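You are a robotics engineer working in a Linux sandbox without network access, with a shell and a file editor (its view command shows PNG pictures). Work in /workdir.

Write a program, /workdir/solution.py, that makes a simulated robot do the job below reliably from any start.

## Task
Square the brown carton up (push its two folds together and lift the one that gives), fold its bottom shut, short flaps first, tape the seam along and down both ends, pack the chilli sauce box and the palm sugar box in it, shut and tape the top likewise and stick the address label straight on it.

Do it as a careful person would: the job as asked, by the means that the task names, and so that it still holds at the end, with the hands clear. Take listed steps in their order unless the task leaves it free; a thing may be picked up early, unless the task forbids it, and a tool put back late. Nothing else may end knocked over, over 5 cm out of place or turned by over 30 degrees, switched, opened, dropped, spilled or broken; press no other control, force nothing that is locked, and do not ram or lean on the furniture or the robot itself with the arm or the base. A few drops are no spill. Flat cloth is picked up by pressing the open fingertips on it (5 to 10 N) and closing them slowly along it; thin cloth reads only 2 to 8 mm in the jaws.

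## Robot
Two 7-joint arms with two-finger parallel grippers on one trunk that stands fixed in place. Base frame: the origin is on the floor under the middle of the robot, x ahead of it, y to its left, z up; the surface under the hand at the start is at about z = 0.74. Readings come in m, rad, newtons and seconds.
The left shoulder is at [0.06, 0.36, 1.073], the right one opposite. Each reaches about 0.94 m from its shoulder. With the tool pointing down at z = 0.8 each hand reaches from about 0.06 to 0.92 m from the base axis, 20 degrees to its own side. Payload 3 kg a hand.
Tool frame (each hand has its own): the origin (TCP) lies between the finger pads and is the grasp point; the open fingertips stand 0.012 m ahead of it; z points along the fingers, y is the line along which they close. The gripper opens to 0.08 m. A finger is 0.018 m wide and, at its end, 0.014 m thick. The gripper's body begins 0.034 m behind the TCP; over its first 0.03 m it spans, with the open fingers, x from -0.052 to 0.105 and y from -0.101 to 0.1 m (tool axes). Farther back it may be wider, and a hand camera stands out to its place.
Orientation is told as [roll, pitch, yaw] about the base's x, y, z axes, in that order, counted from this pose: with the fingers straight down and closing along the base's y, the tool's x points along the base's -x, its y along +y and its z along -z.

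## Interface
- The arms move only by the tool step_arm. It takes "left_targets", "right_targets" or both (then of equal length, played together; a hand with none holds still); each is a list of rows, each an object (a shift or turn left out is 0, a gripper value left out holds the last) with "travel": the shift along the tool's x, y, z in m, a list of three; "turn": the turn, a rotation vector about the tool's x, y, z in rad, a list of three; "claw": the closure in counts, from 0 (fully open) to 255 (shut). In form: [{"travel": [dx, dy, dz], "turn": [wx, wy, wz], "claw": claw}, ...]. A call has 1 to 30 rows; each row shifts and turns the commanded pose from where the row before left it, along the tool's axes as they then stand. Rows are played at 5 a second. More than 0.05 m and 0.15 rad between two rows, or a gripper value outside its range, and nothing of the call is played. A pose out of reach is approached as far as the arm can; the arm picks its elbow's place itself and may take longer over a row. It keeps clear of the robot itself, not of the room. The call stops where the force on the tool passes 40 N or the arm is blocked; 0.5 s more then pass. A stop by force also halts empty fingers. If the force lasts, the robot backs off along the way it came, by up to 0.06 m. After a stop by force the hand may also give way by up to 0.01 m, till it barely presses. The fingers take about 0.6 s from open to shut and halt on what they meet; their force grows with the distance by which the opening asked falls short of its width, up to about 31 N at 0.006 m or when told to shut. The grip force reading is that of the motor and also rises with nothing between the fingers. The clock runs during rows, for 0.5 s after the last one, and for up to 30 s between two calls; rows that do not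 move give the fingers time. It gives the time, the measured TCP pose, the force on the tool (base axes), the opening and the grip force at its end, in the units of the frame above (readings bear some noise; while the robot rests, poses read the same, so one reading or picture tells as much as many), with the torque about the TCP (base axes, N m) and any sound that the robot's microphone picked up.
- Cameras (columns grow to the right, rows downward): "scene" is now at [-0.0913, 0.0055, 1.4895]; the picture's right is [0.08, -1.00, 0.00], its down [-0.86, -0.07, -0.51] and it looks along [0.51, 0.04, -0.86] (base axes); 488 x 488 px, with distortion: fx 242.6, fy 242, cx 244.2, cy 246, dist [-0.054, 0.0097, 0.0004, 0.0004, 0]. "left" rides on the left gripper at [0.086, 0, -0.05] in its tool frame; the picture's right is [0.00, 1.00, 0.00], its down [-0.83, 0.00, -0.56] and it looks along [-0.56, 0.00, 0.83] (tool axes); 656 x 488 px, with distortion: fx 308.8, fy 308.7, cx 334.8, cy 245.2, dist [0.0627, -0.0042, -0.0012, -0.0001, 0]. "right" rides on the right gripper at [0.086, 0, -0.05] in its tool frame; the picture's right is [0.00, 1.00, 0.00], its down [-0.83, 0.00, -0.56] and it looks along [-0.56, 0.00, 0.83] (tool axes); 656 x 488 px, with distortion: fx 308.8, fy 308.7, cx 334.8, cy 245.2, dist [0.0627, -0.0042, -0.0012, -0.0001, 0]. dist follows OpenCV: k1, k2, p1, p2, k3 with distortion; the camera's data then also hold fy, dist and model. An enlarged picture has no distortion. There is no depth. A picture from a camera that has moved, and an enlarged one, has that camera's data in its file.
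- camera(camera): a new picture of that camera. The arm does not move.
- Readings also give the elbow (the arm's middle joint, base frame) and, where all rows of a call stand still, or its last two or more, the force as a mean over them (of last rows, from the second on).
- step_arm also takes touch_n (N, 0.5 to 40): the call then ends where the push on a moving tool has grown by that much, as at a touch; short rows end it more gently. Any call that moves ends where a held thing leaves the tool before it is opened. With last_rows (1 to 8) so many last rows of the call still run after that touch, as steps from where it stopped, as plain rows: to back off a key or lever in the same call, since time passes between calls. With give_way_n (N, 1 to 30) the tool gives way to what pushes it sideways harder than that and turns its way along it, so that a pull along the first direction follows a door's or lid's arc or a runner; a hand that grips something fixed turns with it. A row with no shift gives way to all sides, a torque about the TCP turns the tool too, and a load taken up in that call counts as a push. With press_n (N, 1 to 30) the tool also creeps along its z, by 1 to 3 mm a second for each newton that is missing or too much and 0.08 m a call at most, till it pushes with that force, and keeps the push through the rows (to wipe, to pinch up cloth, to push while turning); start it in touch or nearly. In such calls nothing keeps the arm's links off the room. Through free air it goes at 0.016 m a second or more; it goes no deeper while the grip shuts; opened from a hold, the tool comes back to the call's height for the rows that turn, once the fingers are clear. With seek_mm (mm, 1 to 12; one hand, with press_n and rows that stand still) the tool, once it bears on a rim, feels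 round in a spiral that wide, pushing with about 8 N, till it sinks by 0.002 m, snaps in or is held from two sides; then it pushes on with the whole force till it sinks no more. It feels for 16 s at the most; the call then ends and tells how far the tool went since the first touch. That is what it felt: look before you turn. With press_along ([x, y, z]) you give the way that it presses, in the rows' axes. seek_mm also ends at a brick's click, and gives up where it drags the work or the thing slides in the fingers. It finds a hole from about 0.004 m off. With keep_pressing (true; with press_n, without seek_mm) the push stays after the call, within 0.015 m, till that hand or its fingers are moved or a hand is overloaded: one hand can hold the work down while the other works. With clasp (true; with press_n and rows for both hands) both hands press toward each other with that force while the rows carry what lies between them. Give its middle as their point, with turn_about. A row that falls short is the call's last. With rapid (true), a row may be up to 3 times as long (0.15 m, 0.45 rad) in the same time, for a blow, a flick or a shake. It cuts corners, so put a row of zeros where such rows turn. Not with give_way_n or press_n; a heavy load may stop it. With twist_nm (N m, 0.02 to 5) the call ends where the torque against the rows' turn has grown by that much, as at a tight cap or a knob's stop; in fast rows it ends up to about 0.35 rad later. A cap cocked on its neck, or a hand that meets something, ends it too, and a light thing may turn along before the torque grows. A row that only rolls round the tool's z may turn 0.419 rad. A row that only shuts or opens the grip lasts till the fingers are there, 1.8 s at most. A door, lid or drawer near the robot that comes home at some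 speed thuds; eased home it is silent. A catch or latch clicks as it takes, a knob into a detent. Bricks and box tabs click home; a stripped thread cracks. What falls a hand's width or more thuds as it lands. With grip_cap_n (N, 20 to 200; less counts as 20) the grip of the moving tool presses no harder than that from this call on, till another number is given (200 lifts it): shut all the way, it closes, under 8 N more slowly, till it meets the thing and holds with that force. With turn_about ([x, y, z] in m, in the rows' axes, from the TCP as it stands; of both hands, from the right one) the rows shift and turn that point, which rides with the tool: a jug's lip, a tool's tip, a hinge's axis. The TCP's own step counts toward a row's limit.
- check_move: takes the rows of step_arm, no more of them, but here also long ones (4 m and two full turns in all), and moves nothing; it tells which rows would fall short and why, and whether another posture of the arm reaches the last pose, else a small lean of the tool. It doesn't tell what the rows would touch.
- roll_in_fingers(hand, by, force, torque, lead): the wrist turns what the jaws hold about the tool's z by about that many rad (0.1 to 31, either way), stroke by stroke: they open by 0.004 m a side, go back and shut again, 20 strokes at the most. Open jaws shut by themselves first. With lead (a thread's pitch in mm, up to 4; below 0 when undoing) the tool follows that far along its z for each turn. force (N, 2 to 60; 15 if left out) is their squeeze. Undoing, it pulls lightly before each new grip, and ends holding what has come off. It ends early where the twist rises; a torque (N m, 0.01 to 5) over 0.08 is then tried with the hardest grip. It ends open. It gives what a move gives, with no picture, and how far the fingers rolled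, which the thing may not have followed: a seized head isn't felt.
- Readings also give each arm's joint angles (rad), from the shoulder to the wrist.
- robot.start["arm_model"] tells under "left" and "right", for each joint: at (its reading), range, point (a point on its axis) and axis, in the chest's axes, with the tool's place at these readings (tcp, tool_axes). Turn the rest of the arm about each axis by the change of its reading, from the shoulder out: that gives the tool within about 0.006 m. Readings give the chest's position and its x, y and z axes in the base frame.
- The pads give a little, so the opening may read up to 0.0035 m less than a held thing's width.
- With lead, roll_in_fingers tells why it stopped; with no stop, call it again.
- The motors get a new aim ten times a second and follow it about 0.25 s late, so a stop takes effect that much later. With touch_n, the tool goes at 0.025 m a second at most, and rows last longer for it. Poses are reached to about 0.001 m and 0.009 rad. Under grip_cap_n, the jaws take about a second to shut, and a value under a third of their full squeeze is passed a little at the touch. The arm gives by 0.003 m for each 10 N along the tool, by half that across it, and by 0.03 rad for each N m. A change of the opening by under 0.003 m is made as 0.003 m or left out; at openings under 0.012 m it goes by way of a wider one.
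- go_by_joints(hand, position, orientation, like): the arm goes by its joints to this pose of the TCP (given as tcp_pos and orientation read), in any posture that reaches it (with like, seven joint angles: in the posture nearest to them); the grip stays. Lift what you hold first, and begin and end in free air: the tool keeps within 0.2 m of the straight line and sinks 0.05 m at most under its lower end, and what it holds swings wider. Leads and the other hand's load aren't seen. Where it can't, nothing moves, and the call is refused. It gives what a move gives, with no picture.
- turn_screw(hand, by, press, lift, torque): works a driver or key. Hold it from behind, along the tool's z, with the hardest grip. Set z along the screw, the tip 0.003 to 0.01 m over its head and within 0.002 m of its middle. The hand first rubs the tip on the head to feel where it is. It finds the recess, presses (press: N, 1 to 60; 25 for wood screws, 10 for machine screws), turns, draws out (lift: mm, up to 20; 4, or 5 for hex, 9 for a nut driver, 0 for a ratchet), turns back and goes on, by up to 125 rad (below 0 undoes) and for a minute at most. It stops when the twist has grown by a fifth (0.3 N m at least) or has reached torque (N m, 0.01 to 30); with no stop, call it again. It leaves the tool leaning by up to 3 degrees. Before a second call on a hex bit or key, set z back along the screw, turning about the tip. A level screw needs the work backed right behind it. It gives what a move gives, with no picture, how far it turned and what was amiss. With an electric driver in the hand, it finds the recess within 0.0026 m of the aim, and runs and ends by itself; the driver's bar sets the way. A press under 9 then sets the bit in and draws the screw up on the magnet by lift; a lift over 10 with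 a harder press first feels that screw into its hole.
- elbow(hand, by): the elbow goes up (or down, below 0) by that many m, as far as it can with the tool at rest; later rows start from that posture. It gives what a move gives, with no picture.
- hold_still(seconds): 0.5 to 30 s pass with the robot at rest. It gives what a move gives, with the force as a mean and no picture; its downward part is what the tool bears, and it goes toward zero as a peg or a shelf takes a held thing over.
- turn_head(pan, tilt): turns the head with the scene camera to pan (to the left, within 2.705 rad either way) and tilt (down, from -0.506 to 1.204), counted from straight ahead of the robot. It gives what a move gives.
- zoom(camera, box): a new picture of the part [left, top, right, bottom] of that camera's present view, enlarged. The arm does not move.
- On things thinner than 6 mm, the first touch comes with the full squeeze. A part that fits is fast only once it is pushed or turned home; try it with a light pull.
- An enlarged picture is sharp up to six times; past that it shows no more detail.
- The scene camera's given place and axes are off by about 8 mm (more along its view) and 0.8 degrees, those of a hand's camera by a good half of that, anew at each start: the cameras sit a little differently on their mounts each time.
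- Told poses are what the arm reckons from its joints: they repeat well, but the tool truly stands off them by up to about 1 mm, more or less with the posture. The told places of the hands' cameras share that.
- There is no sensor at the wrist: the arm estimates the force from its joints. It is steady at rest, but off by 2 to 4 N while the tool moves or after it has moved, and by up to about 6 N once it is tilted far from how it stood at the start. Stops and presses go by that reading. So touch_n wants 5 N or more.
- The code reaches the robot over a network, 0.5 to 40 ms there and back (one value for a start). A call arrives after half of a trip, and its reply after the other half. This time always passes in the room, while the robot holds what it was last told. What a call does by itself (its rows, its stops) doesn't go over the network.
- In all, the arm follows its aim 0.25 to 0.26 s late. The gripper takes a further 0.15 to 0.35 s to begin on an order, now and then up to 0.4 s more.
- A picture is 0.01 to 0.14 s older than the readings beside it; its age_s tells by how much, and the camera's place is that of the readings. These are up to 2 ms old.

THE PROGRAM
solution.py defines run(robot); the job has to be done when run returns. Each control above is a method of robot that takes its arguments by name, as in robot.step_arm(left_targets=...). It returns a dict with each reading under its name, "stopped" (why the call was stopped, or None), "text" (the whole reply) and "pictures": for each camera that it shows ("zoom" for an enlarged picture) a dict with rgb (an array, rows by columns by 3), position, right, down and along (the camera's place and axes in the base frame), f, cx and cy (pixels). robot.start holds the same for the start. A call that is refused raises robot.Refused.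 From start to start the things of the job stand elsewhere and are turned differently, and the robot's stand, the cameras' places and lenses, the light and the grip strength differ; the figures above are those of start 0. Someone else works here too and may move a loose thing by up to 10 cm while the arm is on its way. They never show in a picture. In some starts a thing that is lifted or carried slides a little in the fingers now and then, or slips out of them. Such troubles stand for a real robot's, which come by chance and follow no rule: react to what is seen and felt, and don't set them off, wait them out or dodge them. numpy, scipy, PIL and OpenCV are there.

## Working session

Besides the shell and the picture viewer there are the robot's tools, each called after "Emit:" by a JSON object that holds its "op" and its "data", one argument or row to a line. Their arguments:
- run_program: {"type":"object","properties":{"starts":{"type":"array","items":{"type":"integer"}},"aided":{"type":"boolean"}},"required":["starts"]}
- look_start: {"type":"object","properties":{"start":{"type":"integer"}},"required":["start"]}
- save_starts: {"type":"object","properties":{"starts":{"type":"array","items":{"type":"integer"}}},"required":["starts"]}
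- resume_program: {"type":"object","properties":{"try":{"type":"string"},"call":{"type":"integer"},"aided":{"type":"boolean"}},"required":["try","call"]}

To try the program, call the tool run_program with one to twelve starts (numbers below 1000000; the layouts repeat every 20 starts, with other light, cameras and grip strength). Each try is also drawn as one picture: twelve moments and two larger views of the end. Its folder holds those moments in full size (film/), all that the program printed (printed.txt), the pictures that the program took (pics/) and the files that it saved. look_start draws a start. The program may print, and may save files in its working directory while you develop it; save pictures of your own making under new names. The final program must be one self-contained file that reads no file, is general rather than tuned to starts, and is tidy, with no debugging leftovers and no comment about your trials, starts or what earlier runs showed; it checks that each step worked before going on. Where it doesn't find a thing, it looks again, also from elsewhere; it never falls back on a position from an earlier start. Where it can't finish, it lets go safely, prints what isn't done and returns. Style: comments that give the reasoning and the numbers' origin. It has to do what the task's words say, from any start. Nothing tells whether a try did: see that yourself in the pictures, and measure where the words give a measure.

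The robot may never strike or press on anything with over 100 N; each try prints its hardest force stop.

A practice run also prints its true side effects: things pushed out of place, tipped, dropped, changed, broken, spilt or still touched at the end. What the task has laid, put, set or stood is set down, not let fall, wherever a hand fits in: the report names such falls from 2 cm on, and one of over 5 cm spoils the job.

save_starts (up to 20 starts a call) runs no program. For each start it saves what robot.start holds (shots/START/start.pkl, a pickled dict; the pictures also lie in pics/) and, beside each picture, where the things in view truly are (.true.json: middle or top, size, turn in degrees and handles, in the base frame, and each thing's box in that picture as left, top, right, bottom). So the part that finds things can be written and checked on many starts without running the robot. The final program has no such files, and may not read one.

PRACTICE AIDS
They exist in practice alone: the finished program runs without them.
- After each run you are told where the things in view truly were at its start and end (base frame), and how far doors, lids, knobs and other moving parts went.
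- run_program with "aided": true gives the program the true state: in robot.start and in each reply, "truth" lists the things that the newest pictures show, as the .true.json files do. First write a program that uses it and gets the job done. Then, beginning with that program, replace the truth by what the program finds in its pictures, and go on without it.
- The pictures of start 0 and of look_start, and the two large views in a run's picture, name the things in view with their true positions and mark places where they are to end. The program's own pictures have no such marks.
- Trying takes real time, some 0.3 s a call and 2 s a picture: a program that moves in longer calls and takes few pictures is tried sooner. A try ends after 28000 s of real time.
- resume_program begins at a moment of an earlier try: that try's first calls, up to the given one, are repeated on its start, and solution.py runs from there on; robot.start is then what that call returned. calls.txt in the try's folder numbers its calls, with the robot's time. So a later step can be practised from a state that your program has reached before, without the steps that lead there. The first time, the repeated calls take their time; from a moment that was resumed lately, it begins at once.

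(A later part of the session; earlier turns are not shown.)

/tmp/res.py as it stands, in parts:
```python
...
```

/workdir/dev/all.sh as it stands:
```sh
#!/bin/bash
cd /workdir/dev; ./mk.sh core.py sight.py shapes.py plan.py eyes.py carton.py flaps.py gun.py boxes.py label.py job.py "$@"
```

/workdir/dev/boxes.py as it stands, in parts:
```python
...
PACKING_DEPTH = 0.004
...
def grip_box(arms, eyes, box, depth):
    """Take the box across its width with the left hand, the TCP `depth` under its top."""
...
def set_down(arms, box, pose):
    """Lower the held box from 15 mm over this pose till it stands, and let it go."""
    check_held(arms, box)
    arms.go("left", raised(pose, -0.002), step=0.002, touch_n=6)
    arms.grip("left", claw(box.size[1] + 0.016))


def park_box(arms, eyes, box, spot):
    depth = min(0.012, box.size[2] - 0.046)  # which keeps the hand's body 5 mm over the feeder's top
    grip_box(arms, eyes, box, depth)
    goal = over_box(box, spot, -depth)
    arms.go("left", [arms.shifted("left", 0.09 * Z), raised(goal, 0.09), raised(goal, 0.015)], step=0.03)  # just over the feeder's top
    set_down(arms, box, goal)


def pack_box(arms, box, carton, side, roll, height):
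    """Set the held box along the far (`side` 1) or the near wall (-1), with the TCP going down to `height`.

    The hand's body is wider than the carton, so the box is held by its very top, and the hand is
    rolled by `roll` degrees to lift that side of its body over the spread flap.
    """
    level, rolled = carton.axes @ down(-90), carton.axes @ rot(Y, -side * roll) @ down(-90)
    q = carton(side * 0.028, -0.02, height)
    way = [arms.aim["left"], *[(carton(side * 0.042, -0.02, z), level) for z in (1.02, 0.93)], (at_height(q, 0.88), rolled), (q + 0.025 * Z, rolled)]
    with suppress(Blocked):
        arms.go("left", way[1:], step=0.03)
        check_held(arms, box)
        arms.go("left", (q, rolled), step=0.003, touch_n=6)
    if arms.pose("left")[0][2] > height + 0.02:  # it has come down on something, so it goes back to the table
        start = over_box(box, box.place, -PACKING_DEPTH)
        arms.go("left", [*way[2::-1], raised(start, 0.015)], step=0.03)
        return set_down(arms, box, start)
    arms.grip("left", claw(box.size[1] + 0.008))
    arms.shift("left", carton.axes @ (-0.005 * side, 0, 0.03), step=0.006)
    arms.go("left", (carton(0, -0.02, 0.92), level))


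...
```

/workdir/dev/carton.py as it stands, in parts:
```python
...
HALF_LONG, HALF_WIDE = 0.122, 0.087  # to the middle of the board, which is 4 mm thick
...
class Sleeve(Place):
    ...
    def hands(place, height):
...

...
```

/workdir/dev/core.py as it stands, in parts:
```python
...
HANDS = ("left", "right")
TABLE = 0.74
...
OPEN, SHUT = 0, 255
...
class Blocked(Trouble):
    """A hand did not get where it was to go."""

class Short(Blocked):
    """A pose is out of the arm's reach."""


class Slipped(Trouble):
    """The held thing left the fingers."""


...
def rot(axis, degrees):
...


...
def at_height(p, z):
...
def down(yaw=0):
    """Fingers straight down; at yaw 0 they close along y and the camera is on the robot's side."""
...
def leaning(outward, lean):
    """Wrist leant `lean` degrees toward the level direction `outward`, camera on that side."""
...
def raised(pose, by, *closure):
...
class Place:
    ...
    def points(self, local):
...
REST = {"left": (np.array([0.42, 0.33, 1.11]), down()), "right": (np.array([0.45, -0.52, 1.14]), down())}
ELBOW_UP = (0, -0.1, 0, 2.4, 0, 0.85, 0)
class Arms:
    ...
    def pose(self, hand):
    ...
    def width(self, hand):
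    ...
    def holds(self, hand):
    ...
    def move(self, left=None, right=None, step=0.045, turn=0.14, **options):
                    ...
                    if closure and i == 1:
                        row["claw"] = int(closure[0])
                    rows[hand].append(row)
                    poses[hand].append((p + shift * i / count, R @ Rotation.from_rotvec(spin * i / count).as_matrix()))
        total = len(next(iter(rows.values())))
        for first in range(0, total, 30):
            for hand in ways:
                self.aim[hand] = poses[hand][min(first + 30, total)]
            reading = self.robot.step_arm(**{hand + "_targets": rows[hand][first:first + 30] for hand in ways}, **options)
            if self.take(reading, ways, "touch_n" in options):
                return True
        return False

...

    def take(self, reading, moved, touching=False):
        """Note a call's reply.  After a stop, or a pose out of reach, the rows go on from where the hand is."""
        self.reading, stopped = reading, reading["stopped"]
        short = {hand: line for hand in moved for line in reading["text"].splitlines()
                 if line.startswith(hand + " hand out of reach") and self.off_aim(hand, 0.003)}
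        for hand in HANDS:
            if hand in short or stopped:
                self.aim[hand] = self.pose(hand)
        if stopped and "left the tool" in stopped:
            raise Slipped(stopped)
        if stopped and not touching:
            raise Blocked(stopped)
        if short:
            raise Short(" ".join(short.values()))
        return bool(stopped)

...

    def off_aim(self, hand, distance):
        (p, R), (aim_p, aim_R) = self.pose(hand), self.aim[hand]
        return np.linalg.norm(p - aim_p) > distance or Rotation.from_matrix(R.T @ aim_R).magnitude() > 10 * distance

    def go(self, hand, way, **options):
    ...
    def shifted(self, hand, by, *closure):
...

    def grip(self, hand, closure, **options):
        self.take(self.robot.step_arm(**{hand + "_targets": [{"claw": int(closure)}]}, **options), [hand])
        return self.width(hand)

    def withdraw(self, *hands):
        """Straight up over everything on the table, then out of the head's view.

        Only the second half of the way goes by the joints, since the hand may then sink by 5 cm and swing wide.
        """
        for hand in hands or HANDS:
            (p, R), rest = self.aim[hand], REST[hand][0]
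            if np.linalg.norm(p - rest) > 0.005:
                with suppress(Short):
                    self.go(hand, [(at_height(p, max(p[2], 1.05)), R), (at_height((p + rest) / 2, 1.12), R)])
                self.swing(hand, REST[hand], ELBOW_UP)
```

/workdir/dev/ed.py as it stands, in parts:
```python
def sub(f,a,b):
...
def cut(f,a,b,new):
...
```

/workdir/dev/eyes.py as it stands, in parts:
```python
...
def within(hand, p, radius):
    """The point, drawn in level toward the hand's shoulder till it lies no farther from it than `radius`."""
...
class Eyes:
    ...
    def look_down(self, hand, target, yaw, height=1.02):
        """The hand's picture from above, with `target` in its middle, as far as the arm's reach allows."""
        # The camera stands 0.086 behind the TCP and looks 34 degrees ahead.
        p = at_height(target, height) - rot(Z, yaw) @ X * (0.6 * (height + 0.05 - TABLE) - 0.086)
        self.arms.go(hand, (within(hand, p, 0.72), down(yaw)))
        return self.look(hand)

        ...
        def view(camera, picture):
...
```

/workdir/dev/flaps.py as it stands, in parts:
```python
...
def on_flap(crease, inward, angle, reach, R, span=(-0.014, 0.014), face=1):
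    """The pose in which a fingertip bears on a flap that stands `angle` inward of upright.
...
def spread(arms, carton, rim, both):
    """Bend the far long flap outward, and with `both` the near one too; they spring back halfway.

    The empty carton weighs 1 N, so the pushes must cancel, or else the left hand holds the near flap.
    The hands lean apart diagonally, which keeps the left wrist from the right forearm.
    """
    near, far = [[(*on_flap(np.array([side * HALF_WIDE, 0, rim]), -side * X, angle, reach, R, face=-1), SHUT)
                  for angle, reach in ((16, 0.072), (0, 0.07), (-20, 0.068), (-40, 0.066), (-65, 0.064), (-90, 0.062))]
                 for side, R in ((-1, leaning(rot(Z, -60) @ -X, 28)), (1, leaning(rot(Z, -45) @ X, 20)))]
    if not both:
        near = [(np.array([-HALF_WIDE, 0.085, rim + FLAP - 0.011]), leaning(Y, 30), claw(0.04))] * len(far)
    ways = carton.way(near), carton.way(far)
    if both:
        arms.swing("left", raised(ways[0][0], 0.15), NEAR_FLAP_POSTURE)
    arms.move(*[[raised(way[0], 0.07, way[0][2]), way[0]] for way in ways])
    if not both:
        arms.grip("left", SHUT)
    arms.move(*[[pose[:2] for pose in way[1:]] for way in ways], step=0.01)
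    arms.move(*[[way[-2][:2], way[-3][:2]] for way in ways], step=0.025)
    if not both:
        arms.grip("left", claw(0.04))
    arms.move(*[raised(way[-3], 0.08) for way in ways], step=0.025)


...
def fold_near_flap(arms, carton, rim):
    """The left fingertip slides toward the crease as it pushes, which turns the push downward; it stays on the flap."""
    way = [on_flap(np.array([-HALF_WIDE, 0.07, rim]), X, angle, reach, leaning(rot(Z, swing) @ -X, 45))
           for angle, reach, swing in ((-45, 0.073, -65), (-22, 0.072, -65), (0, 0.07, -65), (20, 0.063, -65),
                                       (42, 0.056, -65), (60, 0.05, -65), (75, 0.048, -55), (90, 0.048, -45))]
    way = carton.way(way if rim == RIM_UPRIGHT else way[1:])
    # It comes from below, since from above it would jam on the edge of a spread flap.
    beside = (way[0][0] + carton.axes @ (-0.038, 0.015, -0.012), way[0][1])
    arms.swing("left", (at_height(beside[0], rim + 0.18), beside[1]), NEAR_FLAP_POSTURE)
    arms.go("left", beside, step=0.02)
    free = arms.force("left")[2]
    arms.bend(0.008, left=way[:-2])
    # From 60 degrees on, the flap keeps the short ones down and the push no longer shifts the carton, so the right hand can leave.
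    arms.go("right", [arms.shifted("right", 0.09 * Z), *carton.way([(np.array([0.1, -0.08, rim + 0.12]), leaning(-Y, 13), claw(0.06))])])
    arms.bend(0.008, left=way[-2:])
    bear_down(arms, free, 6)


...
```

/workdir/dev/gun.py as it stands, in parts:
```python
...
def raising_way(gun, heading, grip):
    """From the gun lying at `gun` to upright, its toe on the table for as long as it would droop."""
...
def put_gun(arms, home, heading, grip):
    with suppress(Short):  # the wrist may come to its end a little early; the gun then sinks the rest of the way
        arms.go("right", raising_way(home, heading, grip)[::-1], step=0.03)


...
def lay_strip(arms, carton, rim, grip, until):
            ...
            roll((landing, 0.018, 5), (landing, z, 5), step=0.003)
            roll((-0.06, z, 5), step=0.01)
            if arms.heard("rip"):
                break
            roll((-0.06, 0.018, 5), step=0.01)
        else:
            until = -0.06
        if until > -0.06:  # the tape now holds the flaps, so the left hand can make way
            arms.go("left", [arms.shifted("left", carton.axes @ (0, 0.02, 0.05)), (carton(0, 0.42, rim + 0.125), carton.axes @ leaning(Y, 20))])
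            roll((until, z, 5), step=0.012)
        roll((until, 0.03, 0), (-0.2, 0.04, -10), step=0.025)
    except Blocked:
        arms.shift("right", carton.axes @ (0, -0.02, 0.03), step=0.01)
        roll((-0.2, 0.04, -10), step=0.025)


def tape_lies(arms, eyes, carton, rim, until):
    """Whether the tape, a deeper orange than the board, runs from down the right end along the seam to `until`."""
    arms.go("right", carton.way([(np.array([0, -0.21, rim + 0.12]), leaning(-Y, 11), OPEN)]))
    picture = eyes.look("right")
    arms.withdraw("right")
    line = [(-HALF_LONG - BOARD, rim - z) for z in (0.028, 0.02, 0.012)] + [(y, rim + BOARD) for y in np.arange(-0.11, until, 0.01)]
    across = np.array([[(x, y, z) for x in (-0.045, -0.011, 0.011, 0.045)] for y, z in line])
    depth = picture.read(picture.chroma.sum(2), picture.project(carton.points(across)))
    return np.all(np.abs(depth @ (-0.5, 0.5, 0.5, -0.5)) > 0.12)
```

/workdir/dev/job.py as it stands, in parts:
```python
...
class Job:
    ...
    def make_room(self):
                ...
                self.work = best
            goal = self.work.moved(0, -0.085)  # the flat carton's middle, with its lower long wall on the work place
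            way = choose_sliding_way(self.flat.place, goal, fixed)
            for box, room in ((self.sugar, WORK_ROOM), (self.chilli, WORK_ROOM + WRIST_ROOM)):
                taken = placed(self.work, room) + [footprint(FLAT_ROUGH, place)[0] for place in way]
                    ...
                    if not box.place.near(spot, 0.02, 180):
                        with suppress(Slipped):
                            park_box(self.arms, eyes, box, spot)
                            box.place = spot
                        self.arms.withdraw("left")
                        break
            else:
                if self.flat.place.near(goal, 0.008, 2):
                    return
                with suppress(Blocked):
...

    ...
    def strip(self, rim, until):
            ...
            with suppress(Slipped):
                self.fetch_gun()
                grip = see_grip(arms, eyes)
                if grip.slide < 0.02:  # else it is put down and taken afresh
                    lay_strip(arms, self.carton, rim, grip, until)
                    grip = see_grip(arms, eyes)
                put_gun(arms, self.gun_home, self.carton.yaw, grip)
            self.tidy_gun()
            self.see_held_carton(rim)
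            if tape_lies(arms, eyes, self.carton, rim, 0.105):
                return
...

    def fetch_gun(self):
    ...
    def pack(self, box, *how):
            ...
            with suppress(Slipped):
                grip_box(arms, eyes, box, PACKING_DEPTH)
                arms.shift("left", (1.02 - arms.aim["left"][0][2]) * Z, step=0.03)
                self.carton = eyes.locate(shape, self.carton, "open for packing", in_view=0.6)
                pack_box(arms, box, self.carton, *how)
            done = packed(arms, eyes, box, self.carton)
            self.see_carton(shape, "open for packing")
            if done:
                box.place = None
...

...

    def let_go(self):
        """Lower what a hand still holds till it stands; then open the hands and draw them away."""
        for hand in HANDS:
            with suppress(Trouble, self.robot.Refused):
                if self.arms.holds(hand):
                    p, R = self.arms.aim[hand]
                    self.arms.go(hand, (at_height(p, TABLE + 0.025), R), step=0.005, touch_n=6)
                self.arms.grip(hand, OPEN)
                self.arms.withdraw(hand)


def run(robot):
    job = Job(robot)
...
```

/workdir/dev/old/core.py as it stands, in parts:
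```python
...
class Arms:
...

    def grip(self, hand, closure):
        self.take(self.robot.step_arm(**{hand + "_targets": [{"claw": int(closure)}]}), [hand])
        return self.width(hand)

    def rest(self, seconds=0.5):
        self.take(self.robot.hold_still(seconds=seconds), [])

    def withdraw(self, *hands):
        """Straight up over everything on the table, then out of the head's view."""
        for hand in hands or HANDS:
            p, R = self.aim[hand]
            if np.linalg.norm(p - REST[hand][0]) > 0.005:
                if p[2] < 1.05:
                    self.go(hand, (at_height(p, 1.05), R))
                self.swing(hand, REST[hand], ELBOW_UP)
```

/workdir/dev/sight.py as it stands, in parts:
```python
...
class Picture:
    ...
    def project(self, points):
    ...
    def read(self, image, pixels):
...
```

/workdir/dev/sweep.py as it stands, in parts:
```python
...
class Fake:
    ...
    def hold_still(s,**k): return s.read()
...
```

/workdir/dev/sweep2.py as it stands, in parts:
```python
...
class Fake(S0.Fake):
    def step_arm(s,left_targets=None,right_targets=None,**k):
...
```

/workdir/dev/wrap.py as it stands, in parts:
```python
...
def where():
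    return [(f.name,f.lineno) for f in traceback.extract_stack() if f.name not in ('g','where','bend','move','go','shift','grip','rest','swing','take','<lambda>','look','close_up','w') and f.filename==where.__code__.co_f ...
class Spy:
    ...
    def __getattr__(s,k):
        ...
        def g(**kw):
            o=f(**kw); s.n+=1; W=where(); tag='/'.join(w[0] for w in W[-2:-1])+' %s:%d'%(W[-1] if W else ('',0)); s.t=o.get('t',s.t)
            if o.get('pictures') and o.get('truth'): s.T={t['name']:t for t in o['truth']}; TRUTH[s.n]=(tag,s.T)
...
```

```bash
cd /workdir/dev; python3 - <<'E'
from ed import *
sub('core.py','''class Short(Blocked):
    """A pose is out of the arm's reach."""
''','''class Short(Blocked):
    """A pose is out of the arm's reach."""


class Declined(Blocked):
    """The robot refused a call, or broke it off."""
''')
sub('core.py','''            reading = self.robot.step_arm(**{hand + "_targets": rows[hand][first:first + 30] for hand in ways}, **options)
            if self.take(reading, ways, "touch_n" in options):
                return True
''','''            if self.order(self.robot.step_arm, ways, **{hand + "_targets": rows[hand][first:first + 30] for hand in ways}, **options):
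                return True
''')
cut('core.py','    def take(self, reading, moved','    def off_aim','''    def order(self, control, moved, **arguments):
        """Make a call that moves these hands.  Where it ends early, the next rows go on from where they are."""
        try:
            self.reading = self.robot_reply = control(**arguments)
        except self.robot.Refused as refusal:
            self.reading = self.robot.hold_still(seconds=0.5)
            self.aim.update({hand: self.pose(hand) for hand in moved})
            raise Declined(str(refusal))
        stopped = self.reading["stopped"]
        short = [line for hand in moved for line in self.reading["text"].splitlines()
                 if line.startswith(hand + " hand out of reach") and self.off_aim(hand, 0.003)]
        if stopped or short:
            self.aim.update({hand: self.pose(hand) for hand in (HANDS if stopped else moved)})
        if stopped and "left the tool" in stopped:
            raise Slipped(stopped)
        if stopped and "touch_n" not in arguments:
            raise Blocked(stopped)
        if short:
            raise Short(" ".join(short))
        return bool(stopped)

    def swing(self, hand, pose, like):
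        """Go by the joints, into the posture nearest to `like`, so that what follows starts well within their range.

        Where the robot finds no way, the posture is taken up earlier, and the rest of the way is straight.
        """
        turn = Rotation.from_matrix(pose[1] @ down().T).as_euler("xyz").tolist()
        for early in (0, 0.3, 0.6, 1):
            p = pose[0] + early * (self.aim[hand][0] - pose[0])
            with suppress(Declined):
                self.order(self.robot.go_by_joints, [hand], hand=hand, position=p.tolist(), orientation=turn, like=list(like))
                self.aim[hand] = self.pose(hand)
                break
        if early:
            self.go(hand, pose[:2])

''')
sub('core.py','self.reading = self.robot_reply = control','self.reading = control')
cut('core.py','    def grip(self, hand, closure',None,'''    def grip(self, hand, closure):
        self.order(self.robot.step_arm, [hand], **{hand + "_targets": [{"claw": int(closure)}]})
        return self.width(hand)

    def release(self, hand):
        """Lower what the hand still holds till it stands, and open the fingers."""
        if self.holds(hand):
            p, R = self.aim[hand]
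            with suppress(Blocked, Slipped):
                self.go(hand, (at_height(p, TABLE + 0.025), R), step=0.004, touch_n=6)
        self.grip(hand, OPEN)

    def withdraw(self, *hands):
        """Up over everything on the table, then out of the head's view.

        The way up is straight, unless the arm is too stretched for that.  Only the second half of the
        way back goes by the joints, since the hand may then sink by 5 cm and swing wide.
        """
        for hand in hands or HANDS:
            (p, R), rest = self.aim[hand], REST[hand][0]
            if np.linalg.norm(p - rest) > 0.005:
                for slant in (0, 0.2):
                    with suppress(Short):
                        self.go(hand, [(at_height(p + slant * (rest - p), max(p[2], 1.05)), R), (at_height((p + rest) / 2, 1.12), R)])
                    if self.aim[hand][0][2] > 1.04:
                        break
                self.swing(hand, REST[hand], ELBOW_UP)
''')
# flaps
sub('flaps.py','''    near, far = [[(*on_flap(np.array([side * HALF_WIDE, 0, rim]), -side * X, angle, reach, R, face=-1), SHUT)
                  for angle, reach in ((16, 0.072), (0, 0.07), (-20, 0.068), (-40, 0.066), (-65, 0.064), (-90, 0.062))]
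                 for side, R in ((-1, leaning(rot(Z, -60) @ -X, 28)), (1, leaning(rot(Z, -45) @ X, 20)))]
''','''    near, far = [], []
    for angle, reach, lean in ((16, 0.072, 20), (0, 0.07, 20), (-20, 0.068, 16), (-40, 0.066, 11), (-65, 0.064, 5), (-90, 0.062, 0)):
        for way, side, R in ((near, -1, leaning(rot(Z, -60) @ -X, 28)), (far, 1, leaning(rot(Z, -45) @ X, lean))):
            way.append((*on_flap(np.array([side * HALF_WIDE, 0, rim]), -side * X, angle, reach, R, face=-1), SHUT))
''')
sub('flaps.py','''    The hands lean apart diagonally, which keeps the left wrist from the right forearm.
''','''    The hands lean apart diagonally, which keeps the left wrist from the right forearm; the right one
    comes upright as it goes out, to stay within its reach.
''')
sub('flaps.py','''    arms.go("left", beside, step=0.02)
''','''    with suppress(Short):  # close to the robot, the wrist comes to its end here
        arms.go("left", beside, step=0.02)
''')
# eyes
sub('eyes.py','''        self.arms.go(hand, (within(hand, p, 0.72), down(yaw)))
''','''        with suppress(Short):
            self.arms.go(hand, (within(hand, p, 0.72), down(yaw)))
''')
# gun
sub('gun.py','''    with suppress(Short):  # the wrist may come to its end a little early; the gun then sinks the rest of the way
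        arms.go("right", raising_way(home, heading, grip)[::-1], step=0.03)
''','''    way = raising_way(home, heading, grip)
    with suppress(Blocked):  # the wrist may come to its end a little early; the gun then sinks the rest of the way
        arms.go("right", way[:0:-1], step=0.03)
        arms.go("right", way[0], step=0.005, touch_n=15)
''')
sub('gun.py','''            arms.go("left", [arms.shifted("left", carton.axes @ (0, 0.02, 0.05)), (carton(0, 0.42, rim + 0.125), carton.axes @ leaning(Y, 20))])
''','''            with suppress(Short):
                arms.go("left", [arms.shifted("left", carton.axes @ (0, 0.02, 0.05)), (REST["left"][0], arms.aim["left"][1])])
''')
cut('gun.py','    across = np.array([[(x, y, z) for x in (-0.045',None,'''    # The tape is 48 mm wide.  Sun and shade change the colour too, so it is compared just across the tape's edges.
    across = np.array([[(x, y, z) for x in (-0.033, -0.015, 0.015, 0.033)] for y, z in line])
    depth = picture.read(picture.chroma.sum(2), picture.project(carton.points(across)))
    return np.abs(depth[:, (1, 2)] - depth[:, (0, 3)]).max(1).min() > 0.08
''')
# boxes
sub('boxes.py','"""Lower the held box from 15 mm over this pose till it stands, and let it go."""','"""Lower the held box gently to this pose, or till it stands, and let it go."""')
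sub('boxes.py','arms.go("left", raised(pose, -0.002), step=0.002, touch_n=6)','arms.go("left", raised(pose, -0.002), step=0.003, touch_n=8)')
sub('boxes.py','raised(goal, 0.09), raised(goal, 0.015)], step=0.03)','raised(goal, 0.09), raised(goal, 0.035)], step=0.03)')
sub('boxes.py','[*way[2::-1], raised(start, 0.015)]','[*way[2::-1], raised(start, 0.035)]')
sub('boxes.py','arms.go("left", (q, rolled), step=0.003, touch_n=6)','arms.go("left", (q, rolled), step=0.003, touch_n=10)')
# job
sub('job.py','''                        with suppress(Slipped):
                            park_box(self.arms, eyes, box, spot)
                            box.place = spot
                        self.arms.withdraw("left")
''','''                        try:
                            park_box(self.arms, eyes, box, spot)
                            box.place = spot
                        except (Slipped, Blocked):
                            self.arms.release("left")
                        self.arms.withdraw("left")
''')
sub('job.py','''            with suppress(Slipped):
                self.fetch_gun()
''','''            try:
                self.fetch_gun()
''')
sub('job.py','''                put_gun(arms, self.gun_home, self.carton.yaw, grip)
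''','''                put_gun(arms, self.gun_home, self.carton.yaw, grip)
            except (Slipped, Blocked):
                arms.release("right")
''')
sub('job.py','''            with suppress(Slipped):
                grip_box(arms, eyes, box, PACKING_DEPTH)
''','''            try:
                grip_box(arms, eyes, box, PACKING_DEPTH)
''')
sub('job.py','''                pack_box(arms, box, self.carton, *how)
''','''                pack_box(arms, box, self.carton, *how)
            except (Slipped, Blocked):
                arms.release("left")
''')
cut('job.py','    def let_go(self):','def run(robot)','''    def let_go(self):
        for hand in HANDS:
            with suppress(Trouble, self.robot.Refused):
                self.arms.release(hand)
                self.arms.withdraw(hand)


''')
sub('wrap.py',"'swing','take',","'swing','order',")
sub('wrap.py',"            o=f(**kw); s.n+=1;","""            try: o=f(**kw)
            except s.Refused as e: print('REFUSED after',s.n,k,where()[-1:],e); raise
            s.n+=1;""")
E
grep -n '\.take(\|grip(.*,.*,' *.py | grep -v '^old' | grep -E '^(core|carton|flaps|gun|boxes|label|job|eyes)'; ./all.sh wrap.py; cat res.py
```

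```text
boxes.py:65:                        and abs(arms.grip("left", SHUT) - box.size[1]) < 0.004 and held_by_middle(arms, eyes, box, depth)):
core.py:242:    def grip(self, hand, closure):
1775 /workdir/solution.py
"""res.py RUN STEP [LAST] [extra.py] -> builds solution.py for resuming; prints the call"""
import sys,pickle,glob,re,subprocess,numpy as np
run=glob.glob('/workdir/runs/%03d_start%s'%(int(sys.argv[1].split(':')[0]),(sys.argv[1].split(':')+['*'])[1]))[0]; i=int(sys.argv[2]); last=int(sys.argv[3]) if len(sys.argv)>3 else 99
S=pickle.load(open(run+'/state%d.pkl'%i,'rb')); tr=open(run+'/trace.txt').read()
call=int(re.search(r'# STEP %d .* call (\d+)'%i,tr).group(1))
src='''LAST=%d
def resume(job,spy):
    spy.n=%d
    job.eyes=e=Eyes(spy,job.arms); e.front,e.left=%r
    for k,v in %r.items(): e.mounts[k][:]=v
'''%(last,call,tuple(map(float,S['edges'])),{k:v.tolist() for k,v in S['mounts'].items()})
for k,t in(('work','job.work'),('carton','job.carton'),('gun','job.gun.place'),('flat','job.flat.place')):
    if S[k]: src+='    %s=%s(Place%r)\n'%(t,'Sleeve'*(k=='carton'),tuple(map(float,S[k])))
src+='    job.gun_home=job.gun.place\n'
src+='    return %d\n'%i
open('/tmp/res.py','w').write(src); subprocess.run(['/workdir/dev/all.sh','wrap.py','/tmp/res.py']+sys.argv[4:]); print(run.split('/')[-1],call)
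```

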